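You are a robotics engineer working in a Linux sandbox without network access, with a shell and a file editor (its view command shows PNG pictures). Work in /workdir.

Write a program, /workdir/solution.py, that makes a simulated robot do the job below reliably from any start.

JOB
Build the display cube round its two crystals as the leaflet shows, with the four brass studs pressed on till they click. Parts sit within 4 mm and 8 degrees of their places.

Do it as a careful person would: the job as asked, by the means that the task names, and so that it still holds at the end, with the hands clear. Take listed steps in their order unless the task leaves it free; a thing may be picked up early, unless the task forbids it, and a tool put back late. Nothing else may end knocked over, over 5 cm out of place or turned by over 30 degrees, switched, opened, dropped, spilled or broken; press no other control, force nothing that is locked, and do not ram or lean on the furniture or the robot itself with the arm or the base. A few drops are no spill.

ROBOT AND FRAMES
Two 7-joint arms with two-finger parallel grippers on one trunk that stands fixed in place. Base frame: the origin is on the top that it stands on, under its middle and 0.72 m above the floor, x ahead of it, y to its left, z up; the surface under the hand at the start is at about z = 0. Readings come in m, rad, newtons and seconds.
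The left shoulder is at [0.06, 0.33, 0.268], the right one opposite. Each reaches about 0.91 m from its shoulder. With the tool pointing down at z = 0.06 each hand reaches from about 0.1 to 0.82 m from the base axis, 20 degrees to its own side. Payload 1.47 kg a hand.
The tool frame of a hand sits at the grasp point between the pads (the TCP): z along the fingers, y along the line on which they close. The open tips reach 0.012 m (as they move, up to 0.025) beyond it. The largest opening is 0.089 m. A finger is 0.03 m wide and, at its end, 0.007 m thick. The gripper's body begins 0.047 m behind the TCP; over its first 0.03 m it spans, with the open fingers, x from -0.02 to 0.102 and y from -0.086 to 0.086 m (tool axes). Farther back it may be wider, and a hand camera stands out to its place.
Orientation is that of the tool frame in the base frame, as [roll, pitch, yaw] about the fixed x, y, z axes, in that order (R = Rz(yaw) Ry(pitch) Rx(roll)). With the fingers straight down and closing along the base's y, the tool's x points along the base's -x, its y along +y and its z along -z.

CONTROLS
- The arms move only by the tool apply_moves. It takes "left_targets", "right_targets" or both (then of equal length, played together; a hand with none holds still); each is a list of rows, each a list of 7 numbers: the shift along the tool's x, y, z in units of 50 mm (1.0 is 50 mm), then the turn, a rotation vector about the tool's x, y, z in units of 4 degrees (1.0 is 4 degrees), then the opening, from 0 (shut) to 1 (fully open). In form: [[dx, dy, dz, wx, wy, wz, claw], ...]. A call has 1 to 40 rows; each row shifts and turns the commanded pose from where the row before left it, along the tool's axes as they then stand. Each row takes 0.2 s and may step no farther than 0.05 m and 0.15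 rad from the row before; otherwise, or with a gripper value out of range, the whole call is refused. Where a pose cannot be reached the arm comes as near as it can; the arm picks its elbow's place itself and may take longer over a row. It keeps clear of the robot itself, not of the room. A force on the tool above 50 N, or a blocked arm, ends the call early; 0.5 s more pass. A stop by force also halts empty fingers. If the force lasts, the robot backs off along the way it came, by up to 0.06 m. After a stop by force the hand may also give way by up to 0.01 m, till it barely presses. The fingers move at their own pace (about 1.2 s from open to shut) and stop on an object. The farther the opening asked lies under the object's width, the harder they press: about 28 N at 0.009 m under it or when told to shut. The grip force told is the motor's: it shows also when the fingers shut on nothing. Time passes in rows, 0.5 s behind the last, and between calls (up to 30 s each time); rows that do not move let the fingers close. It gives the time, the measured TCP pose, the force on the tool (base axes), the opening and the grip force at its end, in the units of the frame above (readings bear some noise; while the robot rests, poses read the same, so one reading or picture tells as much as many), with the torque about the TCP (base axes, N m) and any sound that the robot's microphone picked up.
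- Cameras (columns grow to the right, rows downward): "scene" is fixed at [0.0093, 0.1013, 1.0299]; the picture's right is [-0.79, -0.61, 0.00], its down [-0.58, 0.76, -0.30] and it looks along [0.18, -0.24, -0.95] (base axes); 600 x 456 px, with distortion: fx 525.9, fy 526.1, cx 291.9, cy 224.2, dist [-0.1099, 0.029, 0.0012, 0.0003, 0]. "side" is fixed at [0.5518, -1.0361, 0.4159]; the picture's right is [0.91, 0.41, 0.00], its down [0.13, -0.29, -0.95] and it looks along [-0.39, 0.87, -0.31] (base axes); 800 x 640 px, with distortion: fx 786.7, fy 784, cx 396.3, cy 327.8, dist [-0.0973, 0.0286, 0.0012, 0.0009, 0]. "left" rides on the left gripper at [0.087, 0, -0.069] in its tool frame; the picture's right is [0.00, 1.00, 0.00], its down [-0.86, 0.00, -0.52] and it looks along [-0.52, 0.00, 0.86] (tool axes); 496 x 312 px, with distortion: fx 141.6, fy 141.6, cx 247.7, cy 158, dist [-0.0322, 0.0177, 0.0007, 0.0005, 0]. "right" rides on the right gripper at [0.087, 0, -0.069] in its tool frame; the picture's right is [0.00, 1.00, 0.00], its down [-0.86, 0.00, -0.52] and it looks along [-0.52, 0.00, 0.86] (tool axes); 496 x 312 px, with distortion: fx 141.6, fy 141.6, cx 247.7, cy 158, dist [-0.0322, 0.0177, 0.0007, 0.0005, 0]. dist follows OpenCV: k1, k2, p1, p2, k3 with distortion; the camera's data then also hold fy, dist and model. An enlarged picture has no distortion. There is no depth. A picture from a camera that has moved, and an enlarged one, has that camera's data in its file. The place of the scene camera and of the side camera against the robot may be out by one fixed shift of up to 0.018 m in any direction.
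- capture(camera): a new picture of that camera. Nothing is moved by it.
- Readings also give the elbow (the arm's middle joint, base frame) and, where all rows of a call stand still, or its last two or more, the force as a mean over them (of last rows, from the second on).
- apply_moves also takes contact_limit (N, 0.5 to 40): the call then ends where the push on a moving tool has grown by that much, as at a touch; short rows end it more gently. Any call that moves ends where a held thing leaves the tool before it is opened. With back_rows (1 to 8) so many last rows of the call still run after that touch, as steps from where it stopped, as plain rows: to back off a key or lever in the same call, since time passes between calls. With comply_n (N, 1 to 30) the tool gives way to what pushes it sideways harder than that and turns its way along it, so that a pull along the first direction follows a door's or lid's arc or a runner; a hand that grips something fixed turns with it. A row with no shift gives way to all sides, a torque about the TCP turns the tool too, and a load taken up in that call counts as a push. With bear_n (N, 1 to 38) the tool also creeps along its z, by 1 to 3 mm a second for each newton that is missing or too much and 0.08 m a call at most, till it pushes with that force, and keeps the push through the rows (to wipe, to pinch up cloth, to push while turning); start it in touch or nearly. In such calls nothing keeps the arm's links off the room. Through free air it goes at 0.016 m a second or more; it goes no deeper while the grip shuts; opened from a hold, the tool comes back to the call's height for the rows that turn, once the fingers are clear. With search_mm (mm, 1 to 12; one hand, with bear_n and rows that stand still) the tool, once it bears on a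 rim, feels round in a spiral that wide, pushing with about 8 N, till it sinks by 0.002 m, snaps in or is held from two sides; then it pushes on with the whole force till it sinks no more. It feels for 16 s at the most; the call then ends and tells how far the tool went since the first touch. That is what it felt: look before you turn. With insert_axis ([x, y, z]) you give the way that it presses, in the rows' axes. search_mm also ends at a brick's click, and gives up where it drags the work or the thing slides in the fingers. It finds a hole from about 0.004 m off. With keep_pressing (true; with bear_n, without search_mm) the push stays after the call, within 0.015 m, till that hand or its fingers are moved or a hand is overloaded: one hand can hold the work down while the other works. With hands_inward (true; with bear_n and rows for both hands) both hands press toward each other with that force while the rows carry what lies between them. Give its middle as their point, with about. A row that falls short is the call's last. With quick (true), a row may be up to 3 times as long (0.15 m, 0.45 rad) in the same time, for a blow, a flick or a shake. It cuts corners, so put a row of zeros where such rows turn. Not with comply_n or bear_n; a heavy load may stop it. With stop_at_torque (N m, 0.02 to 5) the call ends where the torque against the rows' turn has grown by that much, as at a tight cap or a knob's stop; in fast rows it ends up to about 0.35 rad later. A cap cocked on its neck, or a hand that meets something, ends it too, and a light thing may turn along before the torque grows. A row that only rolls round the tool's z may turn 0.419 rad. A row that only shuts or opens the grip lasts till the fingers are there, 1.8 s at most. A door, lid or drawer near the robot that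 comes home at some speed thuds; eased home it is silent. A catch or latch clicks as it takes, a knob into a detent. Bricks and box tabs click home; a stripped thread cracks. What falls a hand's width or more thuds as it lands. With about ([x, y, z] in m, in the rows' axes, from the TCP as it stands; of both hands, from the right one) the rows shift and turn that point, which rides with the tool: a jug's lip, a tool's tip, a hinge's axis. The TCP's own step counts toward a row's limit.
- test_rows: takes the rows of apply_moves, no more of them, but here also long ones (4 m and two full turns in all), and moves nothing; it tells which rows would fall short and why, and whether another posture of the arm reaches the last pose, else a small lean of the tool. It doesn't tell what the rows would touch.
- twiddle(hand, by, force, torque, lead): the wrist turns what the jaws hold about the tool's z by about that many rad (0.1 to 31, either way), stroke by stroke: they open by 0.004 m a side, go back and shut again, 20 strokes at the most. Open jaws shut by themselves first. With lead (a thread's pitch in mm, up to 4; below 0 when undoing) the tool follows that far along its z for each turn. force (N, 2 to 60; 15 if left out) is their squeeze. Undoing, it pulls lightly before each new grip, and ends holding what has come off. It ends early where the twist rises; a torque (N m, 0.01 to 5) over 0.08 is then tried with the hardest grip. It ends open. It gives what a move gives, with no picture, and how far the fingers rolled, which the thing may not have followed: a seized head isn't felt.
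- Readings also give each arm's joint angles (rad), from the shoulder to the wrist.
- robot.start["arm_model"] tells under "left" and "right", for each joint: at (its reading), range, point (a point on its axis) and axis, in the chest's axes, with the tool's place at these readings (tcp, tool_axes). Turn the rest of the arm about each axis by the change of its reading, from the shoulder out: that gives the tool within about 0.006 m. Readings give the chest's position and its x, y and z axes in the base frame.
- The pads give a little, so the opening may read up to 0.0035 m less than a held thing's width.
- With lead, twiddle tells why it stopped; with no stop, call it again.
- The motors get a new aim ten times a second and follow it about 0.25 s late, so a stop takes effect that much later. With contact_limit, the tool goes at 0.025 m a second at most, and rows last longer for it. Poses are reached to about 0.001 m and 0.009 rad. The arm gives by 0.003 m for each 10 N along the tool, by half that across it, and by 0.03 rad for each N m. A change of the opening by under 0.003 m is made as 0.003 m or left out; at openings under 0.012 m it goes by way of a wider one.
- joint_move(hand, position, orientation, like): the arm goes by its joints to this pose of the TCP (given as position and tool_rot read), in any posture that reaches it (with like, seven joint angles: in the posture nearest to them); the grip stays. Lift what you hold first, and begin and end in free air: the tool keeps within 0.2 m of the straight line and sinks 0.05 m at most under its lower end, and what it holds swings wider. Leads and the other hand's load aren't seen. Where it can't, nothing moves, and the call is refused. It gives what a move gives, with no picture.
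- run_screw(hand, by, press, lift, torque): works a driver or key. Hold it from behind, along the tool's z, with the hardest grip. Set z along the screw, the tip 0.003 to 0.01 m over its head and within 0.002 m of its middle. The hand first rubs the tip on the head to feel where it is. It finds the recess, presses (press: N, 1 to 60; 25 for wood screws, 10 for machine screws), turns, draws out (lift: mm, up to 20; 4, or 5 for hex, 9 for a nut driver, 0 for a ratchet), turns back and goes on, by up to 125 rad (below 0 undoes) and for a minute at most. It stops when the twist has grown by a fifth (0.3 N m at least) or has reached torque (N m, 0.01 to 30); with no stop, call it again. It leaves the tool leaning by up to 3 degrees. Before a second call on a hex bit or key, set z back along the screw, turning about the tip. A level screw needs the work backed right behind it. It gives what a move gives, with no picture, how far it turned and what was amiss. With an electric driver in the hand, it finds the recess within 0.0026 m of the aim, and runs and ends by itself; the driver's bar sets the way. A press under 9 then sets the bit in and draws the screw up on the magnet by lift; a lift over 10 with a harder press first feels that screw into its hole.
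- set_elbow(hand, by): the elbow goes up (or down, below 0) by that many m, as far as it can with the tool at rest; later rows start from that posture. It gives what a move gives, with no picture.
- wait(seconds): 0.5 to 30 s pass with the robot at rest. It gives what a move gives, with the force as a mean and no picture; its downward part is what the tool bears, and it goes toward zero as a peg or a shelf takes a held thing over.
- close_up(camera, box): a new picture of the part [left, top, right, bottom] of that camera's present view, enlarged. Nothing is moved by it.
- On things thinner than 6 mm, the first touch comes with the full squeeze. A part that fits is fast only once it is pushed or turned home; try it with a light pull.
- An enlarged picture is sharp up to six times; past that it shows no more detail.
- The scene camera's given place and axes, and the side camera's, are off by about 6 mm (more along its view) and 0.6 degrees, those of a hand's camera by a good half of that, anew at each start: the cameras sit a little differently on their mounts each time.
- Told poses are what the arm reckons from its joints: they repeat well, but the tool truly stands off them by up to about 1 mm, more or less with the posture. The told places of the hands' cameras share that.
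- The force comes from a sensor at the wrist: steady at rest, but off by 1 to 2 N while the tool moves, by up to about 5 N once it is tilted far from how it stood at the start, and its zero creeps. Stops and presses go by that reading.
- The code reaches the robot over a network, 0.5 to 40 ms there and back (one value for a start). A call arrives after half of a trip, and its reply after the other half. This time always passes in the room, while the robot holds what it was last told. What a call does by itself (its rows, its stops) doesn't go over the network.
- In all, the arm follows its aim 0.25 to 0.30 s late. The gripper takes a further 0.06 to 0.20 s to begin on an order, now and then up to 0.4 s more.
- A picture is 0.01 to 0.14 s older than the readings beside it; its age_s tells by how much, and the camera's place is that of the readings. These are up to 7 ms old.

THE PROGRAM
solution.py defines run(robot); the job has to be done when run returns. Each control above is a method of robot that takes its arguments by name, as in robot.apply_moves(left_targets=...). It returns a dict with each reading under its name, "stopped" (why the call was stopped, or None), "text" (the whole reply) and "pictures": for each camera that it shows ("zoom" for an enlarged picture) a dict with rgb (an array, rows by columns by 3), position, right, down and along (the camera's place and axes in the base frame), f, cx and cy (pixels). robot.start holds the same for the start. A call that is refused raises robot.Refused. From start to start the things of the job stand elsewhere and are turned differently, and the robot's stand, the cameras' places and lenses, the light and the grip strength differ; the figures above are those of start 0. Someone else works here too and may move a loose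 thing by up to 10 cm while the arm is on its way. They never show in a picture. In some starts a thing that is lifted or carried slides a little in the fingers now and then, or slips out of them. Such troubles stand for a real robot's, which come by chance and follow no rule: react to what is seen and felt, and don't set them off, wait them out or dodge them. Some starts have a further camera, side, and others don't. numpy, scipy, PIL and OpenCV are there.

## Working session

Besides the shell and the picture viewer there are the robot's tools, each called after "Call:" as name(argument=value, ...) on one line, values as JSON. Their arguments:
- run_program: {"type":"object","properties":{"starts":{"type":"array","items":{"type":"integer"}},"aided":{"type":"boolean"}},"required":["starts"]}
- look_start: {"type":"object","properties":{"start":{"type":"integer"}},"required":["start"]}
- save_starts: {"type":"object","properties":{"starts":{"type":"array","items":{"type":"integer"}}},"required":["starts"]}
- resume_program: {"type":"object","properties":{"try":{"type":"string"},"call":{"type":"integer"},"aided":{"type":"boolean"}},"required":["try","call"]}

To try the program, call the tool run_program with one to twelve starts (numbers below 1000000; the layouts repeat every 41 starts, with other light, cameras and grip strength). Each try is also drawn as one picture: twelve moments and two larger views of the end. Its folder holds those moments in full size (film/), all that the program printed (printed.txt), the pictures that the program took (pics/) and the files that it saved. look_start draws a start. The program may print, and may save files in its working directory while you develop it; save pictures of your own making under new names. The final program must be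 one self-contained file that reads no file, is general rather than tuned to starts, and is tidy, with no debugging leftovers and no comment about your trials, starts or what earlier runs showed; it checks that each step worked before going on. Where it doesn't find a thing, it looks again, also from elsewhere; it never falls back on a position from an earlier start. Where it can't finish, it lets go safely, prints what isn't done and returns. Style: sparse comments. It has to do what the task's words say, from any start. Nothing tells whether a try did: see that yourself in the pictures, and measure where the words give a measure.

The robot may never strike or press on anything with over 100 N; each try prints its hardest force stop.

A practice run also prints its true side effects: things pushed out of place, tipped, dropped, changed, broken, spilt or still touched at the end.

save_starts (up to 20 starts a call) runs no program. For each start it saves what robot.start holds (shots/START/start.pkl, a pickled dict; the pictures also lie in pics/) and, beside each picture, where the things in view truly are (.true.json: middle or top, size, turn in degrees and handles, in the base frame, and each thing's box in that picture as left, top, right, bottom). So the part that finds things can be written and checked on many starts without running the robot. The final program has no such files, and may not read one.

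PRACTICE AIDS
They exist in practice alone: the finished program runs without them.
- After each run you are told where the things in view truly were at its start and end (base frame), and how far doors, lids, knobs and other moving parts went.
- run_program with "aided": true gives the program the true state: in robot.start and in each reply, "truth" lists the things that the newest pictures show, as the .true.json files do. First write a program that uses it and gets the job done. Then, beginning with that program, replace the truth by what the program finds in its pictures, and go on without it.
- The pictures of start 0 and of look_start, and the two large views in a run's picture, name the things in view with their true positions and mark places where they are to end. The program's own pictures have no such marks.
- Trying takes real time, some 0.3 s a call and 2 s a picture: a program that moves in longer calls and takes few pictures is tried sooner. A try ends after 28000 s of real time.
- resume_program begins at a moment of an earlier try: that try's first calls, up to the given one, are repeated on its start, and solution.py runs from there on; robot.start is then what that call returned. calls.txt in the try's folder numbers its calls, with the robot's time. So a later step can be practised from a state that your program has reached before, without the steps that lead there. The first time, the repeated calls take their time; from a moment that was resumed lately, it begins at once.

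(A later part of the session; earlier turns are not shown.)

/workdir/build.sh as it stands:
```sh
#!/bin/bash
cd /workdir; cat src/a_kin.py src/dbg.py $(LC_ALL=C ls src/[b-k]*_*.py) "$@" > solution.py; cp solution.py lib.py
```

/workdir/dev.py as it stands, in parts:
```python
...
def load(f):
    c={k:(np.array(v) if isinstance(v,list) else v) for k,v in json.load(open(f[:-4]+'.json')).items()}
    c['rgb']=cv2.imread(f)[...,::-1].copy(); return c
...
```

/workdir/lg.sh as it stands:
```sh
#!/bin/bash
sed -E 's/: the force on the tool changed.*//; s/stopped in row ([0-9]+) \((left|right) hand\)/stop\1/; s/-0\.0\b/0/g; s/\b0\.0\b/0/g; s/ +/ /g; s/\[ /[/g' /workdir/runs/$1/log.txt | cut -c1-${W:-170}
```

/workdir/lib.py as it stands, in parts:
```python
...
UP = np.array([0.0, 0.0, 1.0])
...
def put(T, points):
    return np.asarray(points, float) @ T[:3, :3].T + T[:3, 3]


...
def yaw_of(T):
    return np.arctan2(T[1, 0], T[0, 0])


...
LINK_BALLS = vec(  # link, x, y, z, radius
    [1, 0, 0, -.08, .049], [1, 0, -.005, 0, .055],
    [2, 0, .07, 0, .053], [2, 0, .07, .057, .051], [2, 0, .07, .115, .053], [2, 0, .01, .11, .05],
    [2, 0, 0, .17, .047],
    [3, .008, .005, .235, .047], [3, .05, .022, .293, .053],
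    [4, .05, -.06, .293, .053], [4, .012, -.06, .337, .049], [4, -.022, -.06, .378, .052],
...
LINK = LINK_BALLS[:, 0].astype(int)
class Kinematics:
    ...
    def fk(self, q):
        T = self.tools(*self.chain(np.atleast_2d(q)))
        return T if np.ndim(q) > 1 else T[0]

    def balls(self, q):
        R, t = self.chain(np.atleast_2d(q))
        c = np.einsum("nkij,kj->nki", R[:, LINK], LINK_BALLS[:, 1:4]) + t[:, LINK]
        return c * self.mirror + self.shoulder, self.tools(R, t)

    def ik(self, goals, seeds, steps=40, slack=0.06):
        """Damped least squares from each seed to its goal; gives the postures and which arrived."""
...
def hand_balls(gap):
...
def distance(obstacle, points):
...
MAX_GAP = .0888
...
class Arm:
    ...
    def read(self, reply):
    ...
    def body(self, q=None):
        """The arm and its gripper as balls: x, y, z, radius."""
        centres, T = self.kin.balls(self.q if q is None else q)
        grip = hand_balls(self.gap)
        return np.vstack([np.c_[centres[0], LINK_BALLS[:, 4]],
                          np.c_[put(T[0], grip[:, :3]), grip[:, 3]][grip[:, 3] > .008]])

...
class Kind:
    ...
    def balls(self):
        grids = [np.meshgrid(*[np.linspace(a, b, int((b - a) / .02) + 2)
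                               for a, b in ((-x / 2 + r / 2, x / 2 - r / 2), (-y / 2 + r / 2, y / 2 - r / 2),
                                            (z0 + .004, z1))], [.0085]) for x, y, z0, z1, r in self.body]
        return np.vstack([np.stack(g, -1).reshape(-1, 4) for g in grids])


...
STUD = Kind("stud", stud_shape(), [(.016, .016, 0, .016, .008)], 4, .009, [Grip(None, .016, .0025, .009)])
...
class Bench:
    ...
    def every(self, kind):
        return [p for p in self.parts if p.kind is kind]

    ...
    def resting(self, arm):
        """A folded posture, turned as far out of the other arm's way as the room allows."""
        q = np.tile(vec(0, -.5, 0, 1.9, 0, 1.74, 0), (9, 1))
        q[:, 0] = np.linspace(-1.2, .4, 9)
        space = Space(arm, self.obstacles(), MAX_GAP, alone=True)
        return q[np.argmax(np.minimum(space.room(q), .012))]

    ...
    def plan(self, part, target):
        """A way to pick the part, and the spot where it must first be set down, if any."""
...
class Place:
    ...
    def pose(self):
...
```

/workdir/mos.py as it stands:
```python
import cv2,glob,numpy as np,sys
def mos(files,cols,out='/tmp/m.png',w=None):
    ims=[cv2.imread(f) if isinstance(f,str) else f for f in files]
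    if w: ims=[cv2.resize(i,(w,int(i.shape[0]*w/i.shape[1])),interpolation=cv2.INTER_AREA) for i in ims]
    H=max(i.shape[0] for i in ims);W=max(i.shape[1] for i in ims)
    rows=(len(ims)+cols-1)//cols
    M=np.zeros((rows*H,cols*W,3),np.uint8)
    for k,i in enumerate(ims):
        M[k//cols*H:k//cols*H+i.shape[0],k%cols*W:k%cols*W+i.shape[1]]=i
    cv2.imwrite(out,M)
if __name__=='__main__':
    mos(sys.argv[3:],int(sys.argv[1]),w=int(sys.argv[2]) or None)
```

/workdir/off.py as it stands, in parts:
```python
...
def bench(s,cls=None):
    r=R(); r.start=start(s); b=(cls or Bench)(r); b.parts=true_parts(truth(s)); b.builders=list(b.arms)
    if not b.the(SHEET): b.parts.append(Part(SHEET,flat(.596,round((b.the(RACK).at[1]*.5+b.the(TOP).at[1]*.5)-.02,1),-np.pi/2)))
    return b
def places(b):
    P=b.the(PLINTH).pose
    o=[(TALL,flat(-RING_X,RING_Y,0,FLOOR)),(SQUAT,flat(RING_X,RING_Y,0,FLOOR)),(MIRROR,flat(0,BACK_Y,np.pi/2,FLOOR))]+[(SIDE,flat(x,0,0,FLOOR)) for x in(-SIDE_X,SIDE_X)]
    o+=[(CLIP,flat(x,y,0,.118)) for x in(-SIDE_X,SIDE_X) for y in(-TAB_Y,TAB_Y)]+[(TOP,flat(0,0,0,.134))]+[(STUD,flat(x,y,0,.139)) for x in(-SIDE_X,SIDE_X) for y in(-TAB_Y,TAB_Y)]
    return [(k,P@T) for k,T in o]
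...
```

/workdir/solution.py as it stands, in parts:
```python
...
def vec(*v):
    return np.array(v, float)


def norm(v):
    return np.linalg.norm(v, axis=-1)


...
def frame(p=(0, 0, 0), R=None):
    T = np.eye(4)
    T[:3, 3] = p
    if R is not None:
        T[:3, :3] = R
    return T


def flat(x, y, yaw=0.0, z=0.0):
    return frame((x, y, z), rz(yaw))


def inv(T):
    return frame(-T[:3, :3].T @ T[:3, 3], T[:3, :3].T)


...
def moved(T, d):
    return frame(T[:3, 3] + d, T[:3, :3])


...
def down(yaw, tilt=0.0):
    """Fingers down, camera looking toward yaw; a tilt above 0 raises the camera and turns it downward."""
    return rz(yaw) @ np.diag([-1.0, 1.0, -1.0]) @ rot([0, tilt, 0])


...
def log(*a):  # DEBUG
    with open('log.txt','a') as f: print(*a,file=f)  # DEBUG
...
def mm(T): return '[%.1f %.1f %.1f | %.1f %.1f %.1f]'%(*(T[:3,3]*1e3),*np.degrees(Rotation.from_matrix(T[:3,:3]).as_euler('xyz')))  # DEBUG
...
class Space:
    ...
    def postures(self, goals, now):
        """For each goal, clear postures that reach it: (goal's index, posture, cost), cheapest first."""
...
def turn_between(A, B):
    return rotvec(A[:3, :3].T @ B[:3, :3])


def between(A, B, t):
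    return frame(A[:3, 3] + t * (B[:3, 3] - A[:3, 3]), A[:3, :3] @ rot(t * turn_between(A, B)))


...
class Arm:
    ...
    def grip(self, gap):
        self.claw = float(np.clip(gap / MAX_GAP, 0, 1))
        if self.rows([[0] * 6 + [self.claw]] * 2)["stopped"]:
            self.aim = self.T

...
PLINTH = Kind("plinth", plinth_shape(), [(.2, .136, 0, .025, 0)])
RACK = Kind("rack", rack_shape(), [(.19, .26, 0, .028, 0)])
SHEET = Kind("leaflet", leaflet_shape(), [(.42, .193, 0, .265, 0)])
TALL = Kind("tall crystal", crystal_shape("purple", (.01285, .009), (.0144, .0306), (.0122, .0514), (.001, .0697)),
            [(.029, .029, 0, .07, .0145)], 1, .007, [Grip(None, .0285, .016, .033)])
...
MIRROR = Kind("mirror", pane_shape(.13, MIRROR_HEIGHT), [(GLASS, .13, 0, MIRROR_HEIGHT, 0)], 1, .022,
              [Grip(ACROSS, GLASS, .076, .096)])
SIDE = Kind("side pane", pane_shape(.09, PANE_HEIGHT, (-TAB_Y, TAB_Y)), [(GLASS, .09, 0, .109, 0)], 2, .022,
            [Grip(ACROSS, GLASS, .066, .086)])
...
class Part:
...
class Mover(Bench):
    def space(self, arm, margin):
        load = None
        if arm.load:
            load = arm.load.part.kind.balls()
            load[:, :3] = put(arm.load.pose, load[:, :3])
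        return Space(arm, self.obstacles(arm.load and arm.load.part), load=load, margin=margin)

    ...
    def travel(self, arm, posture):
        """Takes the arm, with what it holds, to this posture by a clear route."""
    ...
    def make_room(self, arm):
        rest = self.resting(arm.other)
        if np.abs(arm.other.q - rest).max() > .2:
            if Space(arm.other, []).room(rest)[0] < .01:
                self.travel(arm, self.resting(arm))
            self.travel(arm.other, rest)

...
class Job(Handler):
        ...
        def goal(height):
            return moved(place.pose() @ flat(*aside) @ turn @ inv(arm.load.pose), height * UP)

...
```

View /workdir/runs/018_start0/film.png

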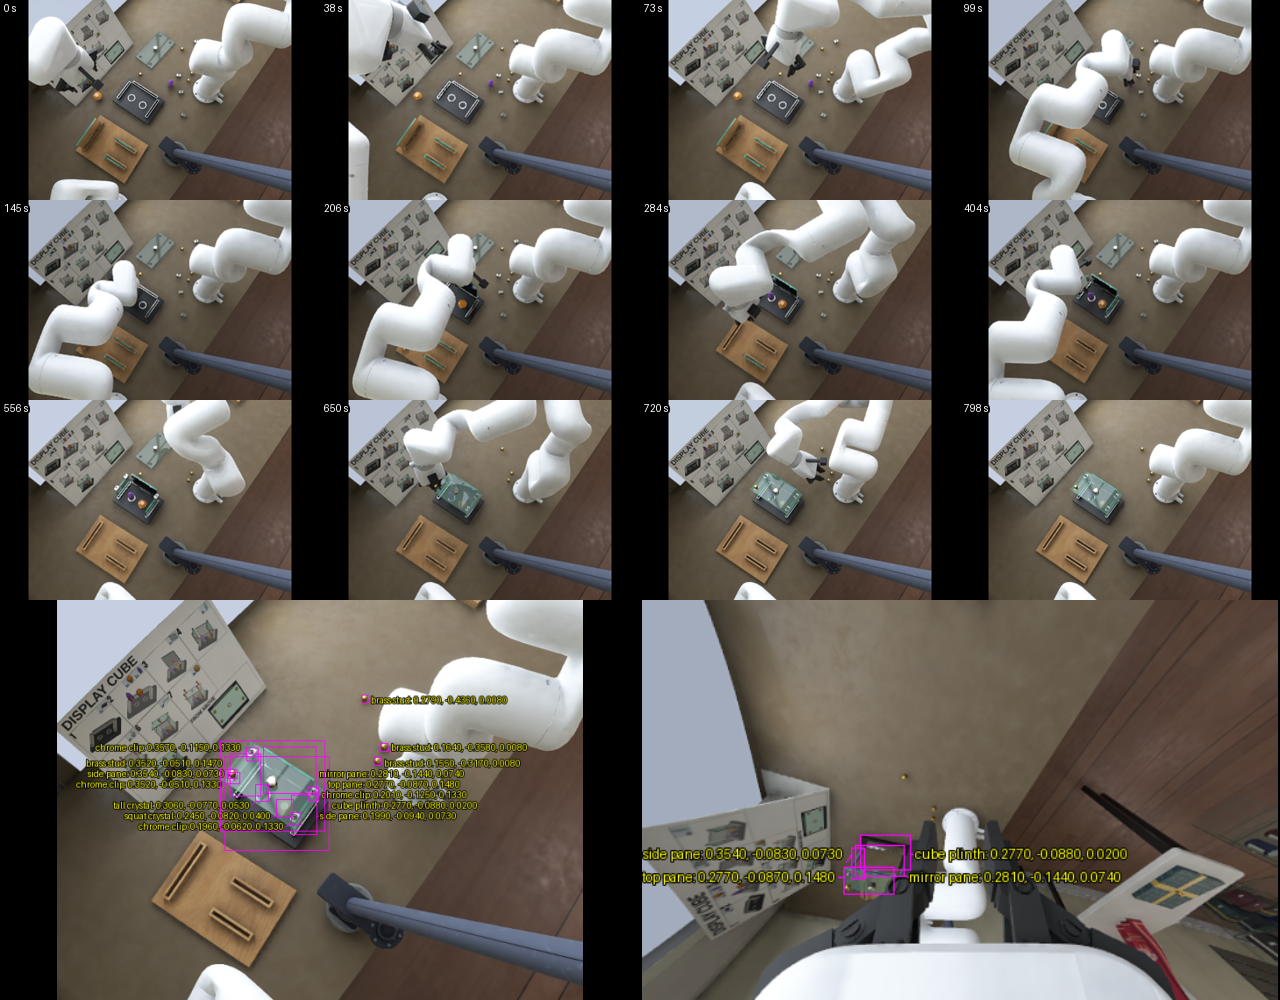

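```bash
cd /workdir && W=190 ./lg.sh 018_start0 | sed -n '59,109p;219,233p;237,239p;264,266p;311,314p' | grep -v seen; ls runs/018_start0/*.jpg | grep -E "inspect|sight_stud"; python3 mos.py 3 1400 $(ls runs/018_start0/*.jpg | grep -E "inspect|sight_stud" | sed -n '1,3p;5,10p')
```

```text
pick mirror left 0 0.005 0.016 183.5
 sight mirror [328.5 161.7 10.0 | 0 0.1 6.6] off [-0.7 0 0 | 0 0.1 0.1] 0.79 0.76 TRUE[1.3 -0.8 0. ] t0
 gap 0.0048 [0. 0. 0.4] [0.1 0.3 -0.2 | 0.2 -0.2 0] None
 grip [-0.4 0 0 | 0 0 0] 0.88 TRUE[1.9 -0.8 -0. ] t0
 lifted 0.0048 [0.2 -0.4 -0.2] None
 measure plinth [0.3 -0.4 0 | 0 0 0] 0.79 TRUE[-2.3 0.9 0. ] t0
 load 0 0.59 0.0048 TRUE[0.2 -0. -0.1] t0
 foot [0.5 -1.8 0 | 0 0 0] 1.0 TRUE[-0.3 1.8 -0.1] t0
 measure plinth [-0.1 0.6 0 | 0 0 0] 0.84 TRUE[-2.2 0.3 0. ] t0
 at [0.7 -0.3 -0.1 | -0.2 0 0] [-0.2 -0.3 0.7] 0.0048
 measure mirror [0.5 56.2 17.9 | 0 -0.3 89.7] 0.84 TRUE[0.4 2.6 0.1] t0
 measure plinth [0.2 -0.2 0 | 0 0 -0.1] 0.75 TRUE[-2.4 0.5 0. ] t0
 inspect [0 0.4 0 | 0 -0.1 -0.2] 0.3 TRUE[1.3 2. -0. ] t0 [0 -7.8 -0.7 | -6.1 0 0] 0.29
pick side pane right 0 0.005 0.016 227.8
 sight side pane [184.8 104.5 10.0 | 0 0.2 -83.4] off [0.6 0 0 | 0 0.2 0.1] 0.86 0.94 TRUE[0.4 1.2 0.5] t0
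 gap 0.0048 [0.1 0.5 0.3] [-0.2 0.4 -0.2 | 0 0.2 0.1] None
 grip [-0.6 0 0 | 0 0 0] 0.82 TRUE[0.6 1.2 0.5] t0
 lifted 0.0048 [0. 0.4 -0.6] None
 measure plinth [0.5 0.3 0 | 0 0 0.1] 0.88 TRUE[-2.9 0.2 0. ] t0
 load 0 0.78 0.0048 TRUE[-1.3 -1. 0.4] t0
 foot [1.2 -1.9 0 | 0 0 0] 0.87 TRUE[-2.4 0.9 0.4] t0
 measure plinth [0.2 0.3 0 | 0 0 0.1] 0.84 TRUE[-3. -0.1 0. ] t0
 at [-0.5 -0.4 0.2 | 0.1 0.2 0] [0.1 0.4 0.8] 0.0048
 measure side pane [-77.9 -0.2 18.0 | -0.1 -0.1 0] 0.92 TRUE[-2.2 0.8 0.5] t0
 measure plinth [-0.3 -0.4 0 | 0 0 0] 0.86 TRUE[-2.7 0.3 0. ] t0
 inspect [-0.2 0.3 0 | 0 0 0] 0.59 TRUE[-1.5 0.8 0.5] t0 [-0.1 0.5 1.3 | 0 -0.1 0] 0.62
pick side pane right -0.25 0.005 0.016 280.8
 sight side pane [175.8 183.8 10.0 | 0 0 -83.1] off [0.8 0 0 | 0 0 0.4] 0.78 0.96 TRUE[0.8 0.1 0.5] t0
 gap 0.0048 [-0.1 0.6 0.4] [0.2 -0.3 0.8 | -0.3 -0.1 0] None
 grip [-0.1 0 0 | 0 0 0] 0.79 TRUE[0. 0.2 0.5] t0
 lifted 0.0048 [0. 0.8 -0.6] None
 measure plinth [-0.4 -0.4 0 | 0 0 0] 0.8 TRUE[-2.3 0.7 0. ] t0
 load 0 0.79 0.0048 TRUE[2.1 -1.2 -0.1] t0
 foot [0.1 -0.6 0 | 0 0 0] 0.97 TRUE[2.1 -0.5 -0.1] t0
 measure plinth [-0.3 -0.4 0 | 0 0 0] 0.74 TRUE[-2. 1.1 0. ] t0
 at [0.4 -0.1 19.3 | 0.1 -0.1 -0.2] [0. -0.2 -0.3] 0.0048
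 load 0 0.77 0.0048 TRUE[1.7 -0.1 0.2] t0
 MISSED
 load 0 0.79 0.0048 TRUE[1.2 -0.7 0.3] t0
 foot [-0.2 -0.1 0 | 0 0 0] 1.0 TRUE[1.4 -0.5 0.3] t0
 measure plinth [0.2 -0.1 0 | 0 0 0] 0.74 TRUE[-2.2 1.2 0. ] t0
 at [0.2 2.0 22.0 | 0.1 0.3 0.3] [0.4 0.5 0.4] 0.0048
 load 0 0.79 0.0048 TRUE[1.9 -0.4 0.5] t0
 MISSED
 load 0 0.78 0.0048 TRUE[1.6 0.2 -0.5] t0
 foot [0.1 0.5 0 | 0 0 0] 1.0 TRUE[1.4 -0.3 -0.5] t0
 measure plinth [0 -0.3 0 | 0 0 0] 0.75 TRUE[-2.2 1.5 0. ] t0
 at [0.2 -0.6 0 | -0.2 -0.4 -0.2] [0.3 0.1 0.4] 0.0048
 measure side pane [78.6 0.8 18.0 | 0.1 0.3 179.8] 0.95 TRUE[2.3 -0.9 0.5] t0
 measure plinth [0.2 1.0 0 | 0 0 0.1] 0.9 TRUE[-2.4 0.5 0. ] t0
 inspect [0 0.4 0 | 0 -0.1 -0.1] 0.61 TRUE[2.5 -1. 0.5] t0 [-0.1 0.3 2.5 | -0.1 0 -0.1] 0.68
pick stud left 0.8 0.016 0.016 relay 667.6
 sight stud [152.5 -316.7 0 | 0 0 0] off [-1.1 0 0 | 0 0 0] 0.77 0.75 TRUE[2.5 -0.3 -0. ] t0
 gap 0.0324 [0.7 -2. 1.7] [0.2 0.6 -18.7 | 0 -0.2 0.1] None
LOST the stud is not where it was
 TRUTH stud [((0.155, -0.317, 0.008), 0), ((0.164, -0.358, 0.008), 0), ((0.279, -0.436, 0.008), 0), ((0.352, -0.051, 0.147), 0)]
outlook left [345.4 -57.0 383.6 | -165.2 -0.1 90.8] 4 32 687.7
outlook right [342.6 -448.1 378.1 | -165.7 0.3 0.4] 6 16 693.5
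 sight stud [152.2 -316.7 0 | 0 0 0] off [0 0.4 0 | 0 0 0] 0.75 0.72 TRUE[2.8 -0.3 -0. ] t0
 gap 0.0319 [-0.8 1. 1. ] [0.3 0.1 -19.3 | 0 -0.2 0] None
LOST the stud is not where it was
 sight stud [152.2 -316.8 0 | 0 0 0] off [0.2 0.1 0 | 0 0 0] 0.78 0.72 TRUE[2.8 -0.2 -0. ] t0
 gap 0.0319 [-0.8 0.6 1. ] [0.1 -0.3 -18.9 | 0 0.1 -0.1] None
LOST the stud is not where it was
 sight stud [152.3 -316.9 0 | 0 0 0] off [0.2 0.1 0 | 0 0 0] 0.76 0.77 TRUE[2.7 -0.1 0. ] t0
 gap 0.0319 [-0.8 1.1 1.2] [-0.3 -0.2 -11.4 | 0 0 0.2] None
LOST the stud is not where it was
runs/018_start0/s041_inspect.jpg
runs/018_start0/s050_inspect.jpg
runs/018_start0/s067_inspect.jpg
runs/018_start0/s112_sight_stud.jpg
runs/018_start0/s119_sight_stud.jpg
runs/018_start0/s120_sight_stud.jpg
runs/018_start0/s121_sight_stud.jpg
runs/018_start0/s122_sight_stud.jpg
```

View /tmp/m.png

```text
read_image /tmp/m.png failed: ret.returncode=1, ret.stderr=b'convert: the picture is 4200x2640 pixels; each side may be at most 4096\n'
```

```bash
cd /workdir && ls runs/018_start0 | grep -v -E "^s[0-9]" ; awk -F'[ \t]+' '{print}' runs/018_start0/calls.txt | grep -n -E " (29[0-9]|30[0-9]|31[0-9]|67[5-9]|68[0-5])(\.[0-9]+)? s" | cut -c1-260 | head -50; head -3 runs/018_start0/calls.txt | cut -c1-300; cat mos.py
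```

```text
calls.txt
film
film.png
log.txt
look_673_687.pkl
look_693_687.pkl
look_722_698.pkl
look_731_698.pkl
look_752_698.pkl
look_757_698.pkl
pics
printed.txt
solution.py
203:203 292.1 s apply_moves
204:204 293.8 s apply_moves
205:205 293.9 s close_up
206:206 296.6 s apply_moves
207:207 299.2 s joint_move
208:208 299.2 s close_up
209:209 303.2 s apply_moves
210:210 303.3 s close_up
211:211 303.3 s close_up
212:212 303.4 s close_up
213:213 304.2 s apply_moves
214:214 308.7 s apply_moves
215:215 308.7 s close_up
216:216 309.9 s apply_moves
217:217 310.7 s apply_moves
218:218 310.7 s close_up
219:219 310.7 s close_up
220:220 310.8 s close_up
221:221 311.6 s apply_moves
222:222 315.7 s apply_moves
223:223 315.7 s close_up
224:224 317.1 s apply_moves
225:225 317.9 s apply_moves
226:226 317.9 s close_up
227:227 318.0 s close_up
228:228 318.0 s close_up
229:229 318.8 s apply_moves
474:474 676.1 s joint_move
475:475 677.8 s joint_move
476:476 679.5 s joint_move
477:477 679.5 s close_up
478:478 680.3 s apply_moves
479:479 682.5 s apply_moves
480:480 683.5 s apply_moves
481:481 684.7 s apply_moves
482:482 684.7 s capture
483:483 684.7 s capture
484:484 684.7 s capture
1 3.5 s joint_move
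2 4.9 s joint_move
3 4.9 s capture
import cv2,glob,numpy as np,sys
def mos(files,cols,out='/tmp/m.png',w=None):
    ims=[cv2.imread(f) if isinstance(f,str) else f for f in files]
    if w: ims=[cv2.resize(i,(w,int(i.shape[0]*w/i.shape[1])),interpolation=cv2.INTER_AREA) for i in ims]
    H=max(i.shape[0] for i in ims);W=max(i.shape[1] for i in ims)
    rows=(len(ims)+cols-1)//cols
    M=np.zeros((rows*H,cols*W,3),np.uint8)
    for k,i in enumerate(ims):
        M[k//cols*H:k//cols*H+i.shape[0],k%cols*W:k%cols*W+i.shape[1]]=i
    cv2.imwrite(out,M)
if __name__=='__main__':
    mos(sys.argv[3:],int(sys.argv[1]),w=int(sys.argv[2]) or None)
```

```bash
cd /workdir && cat src/thead.py; cat src/t4.py; python3 mos.py 3 440 $(ls runs/018_start0/*.jpg | grep -E "inspect|sight_stud" | sed -n '1,3p;5,7p'); ls runs/018_start0/pics | tail -3
```

```text
def run(robot):
    np.set_printoptions(precision=4,suppress=True,linewidth=150)
    K={h:Kinematics(h,robot.start) for h in HANDS}; S=[robot.start]
    def pose(h): return frame(S[0][h+'_position'],Rotation.from_euler('xyz',S[0][h+'_tool_rot']).as_matrix())
    def Q(h): return vec(*S[0][h+'_joint angles'])
    def rep(h,T,q):
        P=pose(h); F=K[h].fk(Q(h))
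        print(' t',S[0]['time'],'err',(P[:3,3]-T[:3,3])*1e3,rotvec(P[:3,:3]@T[:3,:3].T),'dq',Q(h)-q,'fk',(F[:3,3]-P[:3,3])*1e3,S[0]['stopped'],S[0][h+'_finger_gap'])
    def jm(h,T,seed):
        q,ok=K[h].ik(T,seed); print('jm',q[0],ok)
        try: S[0]=robot.joint_move(hand=h,position=list(T[:3,3]),orientation=list(Rotation.from_matrix(T[:3,:3]).as_euler('xyz')),like=list(q[0]))
        except robot.Refused as e: print('refused',e)
        rep(h,T,q[0])
    def go(h,T,claw=1):
        P=pose(h); w=rotvec(P[:3,:3].T@T[:3,:3]); d=T[:3,3]-P[:3,3]
        n=int(max(norm(d)/.04,norm(w)/.13))+1; rows=[];Rc=P[:3,:3]; q=Q(h)
        for i in range(n):
            rows.append([*(Rc.T@d/n/.05),*(w/n/np.radians(4)),claw]); Rc=Rc@rot(w/n); q=K[h].ik(frame(P[:3,3]+d*(i+1)/n,Rc),q)[0][0]
        S[0]=robot.apply_moves(**{h+'_targets':rows}); print('go'); rep(h,T,q)

    def zoomh(h,P,half):
        T=pose(h); pos=put(T,[.087,0,-.069]); A=T[:3,:3]@vec([0,1,0],[-.856,0,-.517],[-.517,0,.856]).T
        x,y,z=(np.array(P)-pos)@A; u=141.6*x/z+247.7; v=141.6*y/z+158; w=half*141.6/z
        return robot.close_up(camera=h,box=[u-w,v-w*312/496,u+w,v+w*312/496])['pictures']['zoom']

def run(robot):
    import pickle
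    s0=pickle.load(open('/workdir/shots/22/start.pkl','rb'))
    st=dict(s0); st.update({k:v for k,v in robot.start.items() if k!='pictures'})
    class R:
        start=st; Refused=robot.Refused
        def __getattr__(s,n): return getattr(robot,n)
    b=Bench(R()); a=b.arms[0]
    def rep(n):
        print(n,'t',a.reply['time'],'T-T0',(a.T[:3,3]-T0[:3,3])*1e3,'aim',((a.aim[:3,3]-T0[:3,3])*1e3).round(1),'rot',np.degrees(rotvec(a.T[:3,:3]@T0[:3,:3].T)).round(1),'F',a.force,a.heard)
    T0=a.T.copy(); a.aim=a.unloaded(a.T,a.force); a.claw=0
    a.press(T0,1); rep('unload')
    a.grip(.032); rep('open')
    a.glide(moved(T0,.025*UP)); a.grip(0); rep('shut')
    a.glide(moved(T0,.0*UP),step=.002,contact_limit=4); rep('touch')
    T0=a.T.copy()
    for f in (4,8,11,14,17,20,23,26,29,32):
        a.press(T0,f); rep('press %d'%f)
    a.press(T0,2); rep('ease')
    a.glide(moved(T0,.04*UP)); rep('up')
624_zoom.png
659_zoom.json
659_zoom.png
```

View /tmp/m.png

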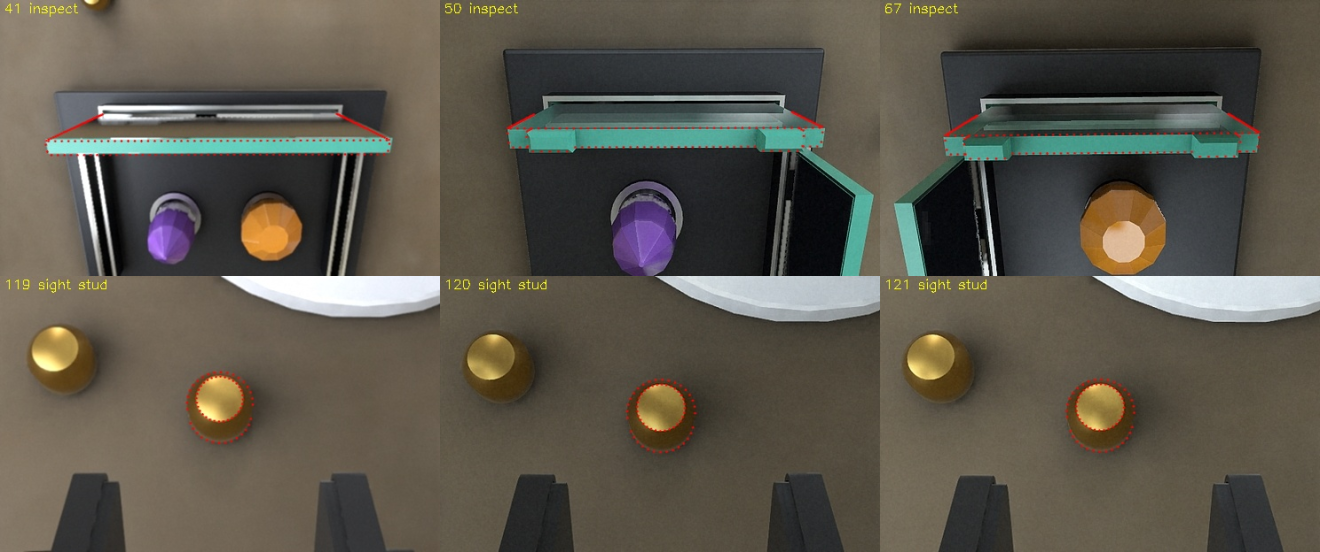

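```bash
cd /workdir && cat > src/t6.py <<'EOF'


def run(robot):
    b=Job(robot); L,Rr=b.arms
    b.parts=[Part(SHEET,flat(.596,-.097,-np.pi/2)),Part(PLINTH,flat(.277,-.088,np.radians(-176))),Part(RACK,flat(.23,.15,np.radians(-83))),Part(MIRROR,flat(.33,.161,.12,.01)),Part(SIDE,flat(.176,.183,-1.45,.01)),Part(SIDE,flat(.186,.104,-1.45,.01)),Part(TALL,flat(.207,-.242))]
    b.make_room(L)
    def test(arm,goal,step=.004):
        s=arm.T; n=min(40,int(max(norm(goal[:3,3]-s[:3,3])/step,norm(turn_between(s,goal))/.1))+1)
        P=[between(s,goal,k/n) for k in range(n+1)]
        rows=[[*((inv(a)@c)[:3,3]/.05),*(turn_between(a,c)/np.radians(4)),arm.claw] for a,c in zip(P,P[1:])]
        r=robot.test_rows(**{arm.name+'_targets':rows})
        log(n,{k:v for k,v in r.items() if k not in('pictures',)})
    L.grip(.032)
    R=down(np.pi+.1,.8); T=frame((.2,-.31,.13),R)
    q=b.space(L,.006).postures([T],L.q)[0][1]; b.travel(L,q); log(L.q,mm(L.T),Rr.q)
    test(L,frame((.155,-.317,.016),R)); test(L,frame((.06,-.33,.13),R)); test(L,moved(T,vec(0,0,.05)))
EOF
cp solution.py /tmp/sol_keep.py; ./build.sh src/t6.py
```

```text
(no output)
```

Call:
run_program(starts=[0], aided=true)

```text
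start 0: the program crashed; ended at 5 s after 2 calls; force stops 0; side effects: none; picture: runs/019_start0/film.png
truly, at the start (base frame, m): cube plinth middle [0.277, -0.088, 0.02], turned -176.0 degrees; tall crystal middle [0.207, -0.242, 0.035], turned -75.0 degrees; squat crystal middle [0.434, 0.014, 0.022], turned 76.0 degrees; mirror pane middle [0.33, 0.161, 0.066], turned -83.0 degrees; side pane middle [0.176, 0.183, 0.065], turned -83.0 degrees; side pane middle [0.186, 0.104, 0.065], turned -83.0 degrees; chrome clip middle [0.073, -0.163, 0.015], turned 109.0 degrees; chrome clip middle [0.148, -0.245, 0.015], turned -45.0 degrees; chrome clip middle [0.249, -0.514, 0.015], turned 155.0 degrees; chrome clip middle [0.207, -0.306, 0.015], turned -58.0 degrees; top pane middle [0.384, -0.351, 0.014], turned 89.0 degrees; brass stud middle [0.279, -0.436, 0.008], turned 59.0 degrees; brass stud middle [0.355, -0.199, 0.008], turned -135.0 degrees; brass stud middle [0.155, -0.317, 0.008], turned -16.0 degrees; brass stud middle [0.164, -0.358, 0.008], turned -150.0 degrees; display cube leaflet middle [0.587, -0.097, 0.133], turned -89.0 degrees
truly, at the end (base frame, m): cube plinth middle [0.277, -0.088, 0.02], turned -176.0 degrees; tall crystal middle [0.207, -0.242, 0.035], turned -75.0 degrees; squat crystal middle [0.434, 0.014, 0.022], turned 76.0 degrees; mirror pane middle [0.33, 0.161, 0.066], turned -83.0 degrees; side pane middle [0.176, 0.183, 0.065], turned -83.0 degrees; side pane middle [0.186, 0.104, 0.065], turned -83.0 degrees; chrome clip middle [0.073, -0.163, 0.015], turned 109.0 degrees; chrome clip middle [0.148, -0.245, 0.015], turned -45.0 degrees; chrome clip middle [0.249, -0.514, 0.015], turned 155.0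 degrees; chrome clip middle [0.207, -0.306, 0.015], turned -58.0 degrees; top pane middle [0.384, -0.351, 0.014], turned 89.0 degrees; brass stud middle [0.279, -0.436, 0.008], turned 59.0 degrees; brass stud middle [0.355, -0.199, 0.008], turned -135.0 degrees; brass stud middle [0.155, -0.317, 0.008], turned -16.0 degrees; brass stud middle [0.164, -0.358, 0.008], turned -150.0 degrees; display cube leaflet middle [0.587, -0.097, 0.133], turned -89.0 degrees
Traceback (most recent call last):
  File "solution.py", line 1966, in run
    q=b.space(L,.006).postures([T],L.q)[0][1]; b.travel(L,q); log(L.q,mm(L.T),Rr.q)
      ~~~~~~~~~~~~~~~~~~~~~~~~~~~~~~~~~^^^
IndexError: list index out of range
```

```bash
cd /workdir && ./build.sh; cat runs/019_start0/log.txt | cut -c1-1500
```

```text
cat: runs/019_start0/log.txt: No such file or directory
```

```bash
cd /workdir && cat > /tmp/q.py <<'EOF'
import sys; sys.path.insert(0,'/workdir')
from off import *
b=bench(0,Job); L,Rr=b.arms
for a in b.arms: a.q=b.resting(a); a.T=a.kin.fk(a.q)
b.parts=[p for p in b.parts if p.kind in (SHEET,PLINTH,RACK,STUD)]
p=min(b.every(STUD),key=lambda p:norm(p.at-[.155,-.317,0]))
w,spot=b.plan(p,places(b)[-1][1]); print(w.arm.name,w.yaw,w.tilt,mm(p.pose@w.tool),w.away,w.posture,mm(w.arm.kin.fk(w.posture)),np.degrees(w.yaw+yaw_of(p.pose)))
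print(Rr.q)
EOF
python3 /tmp/q.py
```

```text
left 1.0471975511965976 0.8 [161.8 -310.5 30.7 | 180.0 -45.8 -136.0] [0.031  0.0299 0.0418] [ 0.3782  0.9053  0.9407  1.8804  0.2184  0.4274 -1.5557] [192.7 -280.6 72.5 | -180.0 -45.8 -136.0] 44.0
[-1.2  -0.5   0.    1.9   0.    1.74  0.  ]
```

```bash
cd /workdir && python3 - <<'EOF'
s=open('src/t6.py').read()
i=s.index("    R=down(np.pi+.1")
s=s[:i]+'''    q=vec(0.3782,0.9053,0.9407,1.8804,0.2184,0.4274,-1.5557); b.travel(L,q); log(L.q,mm(L.T),Rr.q)
    T=L.T; R=T[:3,:3]
    test(L,frame((.1618,-.3105,.0307),R)); test(L,frame((.06,-.33,.0725),R)); test(L,moved(T,vec(0,0,.05)))
'''
open('src/t6.py','w').write(s)
EOF
./build.sh src/t6.py
```

```text
(no output)
```

Call:
run_program(starts=[0])

```text
start 0: the program ran to its end; ended at 15 s after 12 calls; force stops 0; side effects: none; picture: runs/020_start0/film.png
truly, at the start (base frame, m): cube plinth middle [0.277, -0.088, 0.02], turned -176.0 degrees; tall crystal middle [0.207, -0.242, 0.035], turned -75.0 degrees; squat crystal middle [0.434, 0.014, 0.022], turned 76.0 degrees; mirror pane middle [0.33, 0.161, 0.066], turned -83.0 degrees; side pane middle [0.176, 0.183, 0.065], turned -83.0 degrees; side pane middle [0.186, 0.104, 0.065], turned -83.0 degrees; chrome clip middle [0.073, -0.163, 0.015], turned 109.0 degrees; chrome clip middle [0.148, -0.245, 0.015], turned -45.0 degrees; chrome clip middle [0.249, -0.514, 0.015], turned 155.0 degrees; chrome clip middle [0.207, -0.306, 0.015], turned -58.0 degrees; top pane middle [0.384, -0.351, 0.014], turned 89.0 degrees; brass stud middle [0.279, -0.436, 0.008], turned 59.0 degrees; brass stud middle [0.355, -0.199, 0.008], turned -135.0 degrees; brass stud middle [0.155, -0.317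, 0.008], turned -16.0 degrees; brass stud middle [0.164, -0.358, 0.008], turned -150.0 degrees; display cube leaflet middle [0.587, -0.097, 0.133], turned -89.0 degrees
truly, at the end (base frame, m): cube plinth middle [0.277, -0.088, 0.02], turned -176.0 degrees; tall crystal middle [0.207, -0.242, 0.035], turned -75.0 degrees; squat crystal middle [0.434, 0.014, 0.022], turned 76.0 degrees; mirror pane middle [0.33, 0.161, 0.066], turned -83.0 degrees; side pane middle [0.176, 0.183, 0.065], turned -83.0 degrees; side pane middle [0.186, 0.104, 0.065], turned -83.0 degrees; chrome clip middle [0.073, -0.163, 0.015], turned 109.0 degrees; chrome clip middle [0.148, -0.245, 0.015], turned -45.0 degrees; chrome clip middle [0.249, -0.514, 0.015], turned 155.0 degrees; chrome clip middle [0.207, -0.306, 0.015], turned -58.0 degrees; top pane middle [0.384, -0.351, 0.014], turned 89.0 degrees; brass stud middle [0.279, -0.436, 0.008], turned 59.0 degrees; brass stud middle [0.355, -0.199, 0.008], turned -135.0 degrees; brass stud middle [0.155, -0.317, 0.008], turned -16.0 degrees; brass stud middle [0.164, -0.358, 0.008], turned -150.0 degrees; display cube leaflet middle [0.587, -0.097, 0.133], turned -89.0 degrees
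```

```bash
cd /workdir && ./build.sh; cat runs/020_start0/log.txt | cut -c1-1500
```

```text
[ 0.37   0.916  0.951  1.878  0.188  0.426 -1.534] [193.2 -281.4 72.8 | -180.0 -45.8 -136.0] [-1.222 -0.501  0.014  1.901  0.007  1.74  -0.01 ]
16 {'stopped': None, 'text': "left hand would fall short: row 11, 12, 13, 14, 15, 16 (row 11: the arm would meet the robot's body; short by 0.004 m and 0.0 rad; no clear posture reaches the last pose from here)", 'left hand would fall short': "row 11, 12, 13, 14, 15, 16 (row 11: the arm would meet the robot's body; short by 0.004 m and 0.0 rad; no clear posture reaches the last pose from here)"}
36 {'stopped': None, 'text': "left hand would fall short: row 8, 9, 10, 11, 12, 13, 14, 15, 16, 17, 18, 19, 20, 21, 22, 23, 24, 25, 26, 27, 28, 29, 30, 31, 32, 33, 34, 35, 36 (row 8: the arm would meet the robot's body; short by 0.004 m and 0.0 rad; no clear posture reaches the last pose from here)", 'left hand would fall short': "row 8, 9, 10, 11, 12, 13, 14, 15, 16, 17, 18, 19, 20, 21, 22, 23, 24, 25, 26, 27, 28, 29, 30, 31, 32, 33, 34, 35, 36 (row 8: the arm would meet the robot's body; short by 0.004 m and 0.0 rad; no clear posture reaches the last pose from here)"}
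13 {'stopped': None, 'text': 'left hand would fall short: row 6, 7, 8, 9, 10, 11, 12, 13 (row 6: the arm would meet the other arm; short by 0.004 m and 0.0 rad; no clear posture reaches the last pose from here; it does with the tool turned by [-0.227, 0.035, 0.14] rad about the base axes)', 'left hand would fall short': 'row 6, 7, 8, 9, 10, 11, 12, 13 (row 6: the arm would meet the other arm; short by 0.004 m and 0.0 rad; no clear posture reaches the last pose from here; it does with the tool turned by [-0.227, 0.035, 0.14] rad about the base axes)'}
```

```bash
cd /workdir && python3 - <<'EOF'
s=open('src/t6.py').read()
i=s.index("    def test(arm")
s=s[:i]+'''    import pickle,re,time
    rng=np.random.default_rng(1); out=[]; t0=time.time()
    def probe(arm,A,B,claw,n=36):
        P=[arm.T,between(arm.T,A,.5)]+[between(A,B,k/n) for k in range(n+1)]
        rows=[[*((inv(a)@c)[:3,3]/.05),*(turn_between(a,c)/np.radians(4)),claw] for a,c in zip(P,P[1:])]
        try: t=robot.test_rows(**{arm.name+'_targets':rows})['text']
        except robot.Refused as e: t='refused '+str(e)
        m=re.search(r'\\(row (\\d+): ([^;]*);',t)
        out.append(dict(hand=arm.name,q=arm.q,oq=arm.other.q,P=P,claw=claw,row=int(m[1]) if m else None,why=m[2] if m else t))
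    for arm in (L,Rr):
      b.make_room(arm); sg=1 if arm is L else -1
      for yaw in np.arange(8)*np.pi/4:
        f=b.space(arm,.012).postures([frame((.3,-.0*sg,.26),down(yaw,.3))],arm.q)
        if not f: continue
        try: b.travel(arm,f[0][1])
        except Trouble: continue
        for k in range(45 if arm is L else 20):
            R=down(yaw+rng.uniform(-.4,.4),rng.uniform(-.3,1.)); z=rng.uniform(.005,.09)
            c,(a0,a1)=[(vec(.06,-.33*sg,0),(-.5,1.9)),(vec(0,0,0),(-1.6,1.6)),(vec(.06,.33*sg,0),(-1.8,.6))][k%3]
            a=rng.uniform(a0,a1)*sg; d=vec(np.cos(a),np.sin(a),0)
            probe(arm,frame(c+.25*d+z*UP,R),frame(c+.06*d+z*UP,R),float(rng.choice([0,.36,.36,1])))
        log(arm.name,yaw,len(out),time.time()-t0)
        pickle.dump(out,open('probes.pkl','wb'))
'''
open('src/t7.py','w').write(s)
EOF
./build.sh src/t7.py
```

```text
(no output)
```

Call:
run_program(starts=[0], aided=true)

```text
start 0: the program ran to its end; ended at 80 s after 559 calls; force stops 0; side effects: none; picture: runs/021_start0/film.png
truly, at the start (base frame, m): cube plinth middle [0.277, -0.088, 0.02], turned -176.0 degrees; tall crystal middle [0.207, -0.242, 0.035], turned -75.0 degrees; squat crystal middle [0.434, 0.014, 0.022], turned 76.0 degrees; mirror pane middle [0.33, 0.161, 0.066], turned -83.0 degrees; side pane middle [0.176, 0.183, 0.065], turned -83.0 degrees; side pane middle [0.186, 0.104, 0.065], turned -83.0 degrees; chrome clip middle [0.073, -0.163, 0.015], turned 109.0 degrees; chrome clip middle [0.148, -0.245, 0.015], turned -45.0 degrees; chrome clip middle [0.249, -0.514, 0.015], turned 155.0 degrees; chrome clip middle [0.207, -0.306, 0.015], turned -58.0 degrees; top pane middle [0.384, -0.351, 0.014],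 turned 89.0 degrees; brass stud middle [0.279, -0.436, 0.008], turned 59.0 degrees; brass stud middle [0.355, -0.199, 0.008], turned -135.0 degrees; brass stud middle [0.155, -0.317, 0.008], turned -16.0 degrees; brass stud middle [0.164, -0.358, 0.008], turned -150.0 degrees; display cube leaflet middle [0.587, -0.097, 0.133], turned -89.0 degrees
truly, at the end (base frame, m): cube plinth middle [0.277, -0.088, 0.02], turned -176.0 degrees; tall crystal middle [0.207, -0.242, 0.035], turned -75.0 degrees; squat crystal middle [0.434, 0.014, 0.022], turned 76.0 degrees; mirror pane middle [0.33, 0.161, 0.066], turned -83.0 degrees; side pane middle [0.176, 0.183, 0.065], turned -83.0 degrees; side pane middle [0.186, 0.104, 0.065], turned -83.0 degrees; chrome clip middle [0.073, -0.163, 0.015], turned 109.0 degrees; chrome clip middle [0.148, -0.245, 0.015], turned -45.0 degrees; chrome clip middle [0.249, -0.514, 0.015], turned 155.0 degrees; chrome clip middle [0.207, -0.306, 0.015], turned -58.0 degrees; top pane middle [0.384, -0.351, 0.014], turned 89.0 degrees; brass stud middle [0.279, -0.436, 0.008], turned 59.0 degrees; brass stud middle [0.355, -0.199, 0.008], turned -135.0 degrees; brass stud middle [0.155, -0.317, 0.008], turned -16.0 degrees; brass stud middle [0.164, -0.358, 0.008], turned -150.0 degrees; pane holder middle [0.231, 0.149, 0.014], turned -83.0 degrees
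```

```bash
cd /workdir && ./build.sh; tail -3 runs/021_start0/log.txt | cut -c1-200; python3 -c "
import pickle,collections
o=pickle.load(open('runs/021_start0/probes.pkl','rb')); print(collections.Counter((p['why'][:70],(p['row'] or 0)>2) for p in o))"
```

```text
right 3.9269908169872414 480 747.7339808940887
right 4.71238898038469 500 773.9454035758972
right 5.497787143782138 520 799.9041082859039
Counter({("the arm would meet the robot's body", True): 219, ("the arm would meet the robot's body", False): 65, ('the arm would meet the other arm', True): 61, ('the arm would meet the other arm', False): 60, ('the arm is stretched', False): 29, ('joint 2, 4 at its end (1 is at the shoulder)', True): 23, ('joint 2, 4 at its end (1 is at the shoulder)', False): 18, ('joint 4 at its end (1 is at the shoulder)', False): 14, ('joint 4 at its end (1 is at the shoulder)', True): 12, ('every row is in reach', False): 8, ('joint 4, 7 at its end (1 is at the shoulder)', True): 3, ('joint 4, 7 at its end (1 is at the shoulder)', False): 2, ('joint 2, 7 at its end (1 is at the shoulder)', False): 2, ('joint 2, 4, 7 at its end (1 is at the shoulder)', True): 1, ('joint 1 at its end (1 is at the shoulder)', True): 1, ('joint 7 at its end (1 is at the shoulder)', True): 1, ('joint 7 at its end (1 is at the shoulder)', False): 1})
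```

```bash
cd /workdir && cat > pr.py <<'EOF'
from off import *
import collections
o=pickle.load(open('runs/021_start0/probes.pkl','rb')); b=bench(0,Job); A={a.name:a for a in b.arms}
names=['p0','p1','plate','post','head','Lb','Lfl','Lbox','Rb','Rfl','Rbox']
D=[]
for p in o:
    if not p['row'] or p['row']<=3 or 'meet' not in p['why']: continue
    a=A[p['hand']]; q=p['q']
    P=p['P']; path=[between(P[0],P[2],t) for t in np.linspace(0,1,20)]+P[3:p['row']+1]
    for T in path: q=a.kin.ik(T,q,slack=0)[0][0]
    T=between(P[p['row']-1],P[p['row']],.3); D.append(dict(p,T=T,qe=q,arm=a))
def part(hb): 
    k=np.arange(len(hb)); return np.where(k==0,'cam',np.where(k==1,'bracket',np.where(k==2,'conn',np.where(k==3,'flange',np.where(hb[:,3]<.004,'tip',np.where(hb[:,3]<.009,'finger',np.where(hb[:,3]<.02,'link','body')))))))
if __name__=='__main__':
  R=collections.defaultdict(list)
  for p in D:
    a=p['arm']; hb=hand_balls(float(sys.argv[1]) if len(sys.argv)>1 else p['claw']*MAX_GAP); pts=put(p['T'],hb[:,:3]); L=a.kin.balls(p['qe'])[0][0]
    pts=np.vstack([pts,L[LINK>=2]]); r=np.r_[hb[:,3],LINK_BALLS[LINK>=2,4]]; nm=np.r_[part(hb),['L%d'%l for l in LINK[LINK>=2]]]
    ob=a.other.body(p['oq'])
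    d=np.array([distance(s,pts)-r for s in b.stand]+[(norm(pts[:,None]-ob[:,:3])-ob[:,3]).min(1)-r])
    own=(norm(pts[:,None]-L[LINK<=2])-LINK_BALLS[LINK<=2,4]).min(1)-r; own[np.isin(nm,['L2','L3','L4'])]=1
    d=np.vstack([d,own])
    i,j=np.unravel_index(d.argmin(),d.shape)
    R[(p['why'][-9:],(names+['other','own'])[i][1:] if i>4 and i<11 else (names+['other','own'])[i],nm[j])].append((round(d.min()*1e3),p['claw']))
  for k,v in sorted(R.items()): print(k,' '.join('%d%s'%(d,{0:'s',.36:'',1:'o'}[c]) for d,c in sorted(v)))
EOF
python3 pr.py
```

```text
("ot's body", 'b', np.str_('L2')) 47s 47s 47s 47
("ot's body", 'b', np.str_('cam')) 16s 16 18o 19 19 19 21 21o 21o 22s 22 24 26
("ot's body", 'b', np.str_('finger')) 29o
("ot's body", 'b', np.str_('link')) 30 30 30o 32o 32o 34 38 40s 40
("ot's body", 'b', np.str_('tip')) 10s 11 14 20o 23 23o 27o 33o 35
("ot's body", 'fl', np.str_('finger')) 9 18o 24o 31s
("ot's body", 'fl', np.str_('link')) 27o
("ot's body", 'fl', np.str_('tip')) -3s -2 1 14 19s 20 31o 33 33 34 41
("ot's body", 'other', np.str_('L5')) -13 2s 3o 18s
("ot's body", 'other', np.str_('L6')) -4 -1 3 3o 7 7o 11o 12 12o 14 15s 19 23 24 26 27 30
("ot's body", 'other', np.str_('cam')) 19o 22o
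("ot's body", 'own', np.str_('L5')) -82 -80 -75s -75 -74 -74o -70 -69 -57 -55s -53o -43s -42 -40 -40 -34 -33s -32 -31 -29 -29 -21s -20 -18o -12s -9 7o 8 9o 9o 16s 23s 33
("ot's body", 'own', np.str_('L6')) -50o 13 13 13 13o 14s 14s 14 14 14 14 14o 14o 14o 15 15 15 17s 17 26s
("ot's body", 'own', np.str_('cam')) 14o 15s 18 23o 29s
("ot's body", 'p0', np.str_('tip')) -7 3o
("ot's body", 'plate', np.str_('body')) -40s -40 -38o -34s -34s -33s -32 -31o -27s -27s -26s -26s -25 -24 -24 -23s -21 -20o -19o -17s -17 -16 -15s -15 -15 -13s -11 -11 -7 -6 -6 -1 3s
("ot's body", 'plate', np.str_('cam')) -26s -22 -20 -4 0 6s 7
("ot's body", 'plate', np.str_('conn')) -38 -38o -34 -32s -29 -29o -14
("ot's body", 'plate', np.str_('finger')) -21 -20o -16 -16o -14s
("ot's body", 'plate', np.str_('flange')) -39s -39s
("ot's body", 'plate', np.str_('link')) -24s -24 -24o -22 -19 -19 -18 -13 -13o -9
("ot's body", 'post', np.str_('L5')) -57o
("ot's body", 'post', np.str_('L6')) -34o -33 -31s -31 -29o -28o -23s -22 -20 -8 14 24
("ot's body", 'post', np.str_('body')) -13o
("ot's body", 'post', np.str_('cam')) -15o -14s -6
("ot's body", 'post', np.str_('conn')) -15
("ot's body", 'post', np.str_('link')) -16o 2
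('other arm', 'other', np.str_('L5')) 5 8 12
('other arm', 'other', np.str_('L6')) -32s -31s -28s -28 -27 -27o -26 -24s -24o -22 -22 -21o -19 -19o -14 -13 -13o -11 -10 -10o -9s -8s -8 -7o -6 -5 -5 -5 -4s -4o -3s -3s -3 -3o -2 -2o -2o -1 0s 0 1 1 1 2s 2s 3 4s 4 5s 5 6o 7s 7o 18s
('other arm', 'other', np.str_('cam')) 6 11o
```

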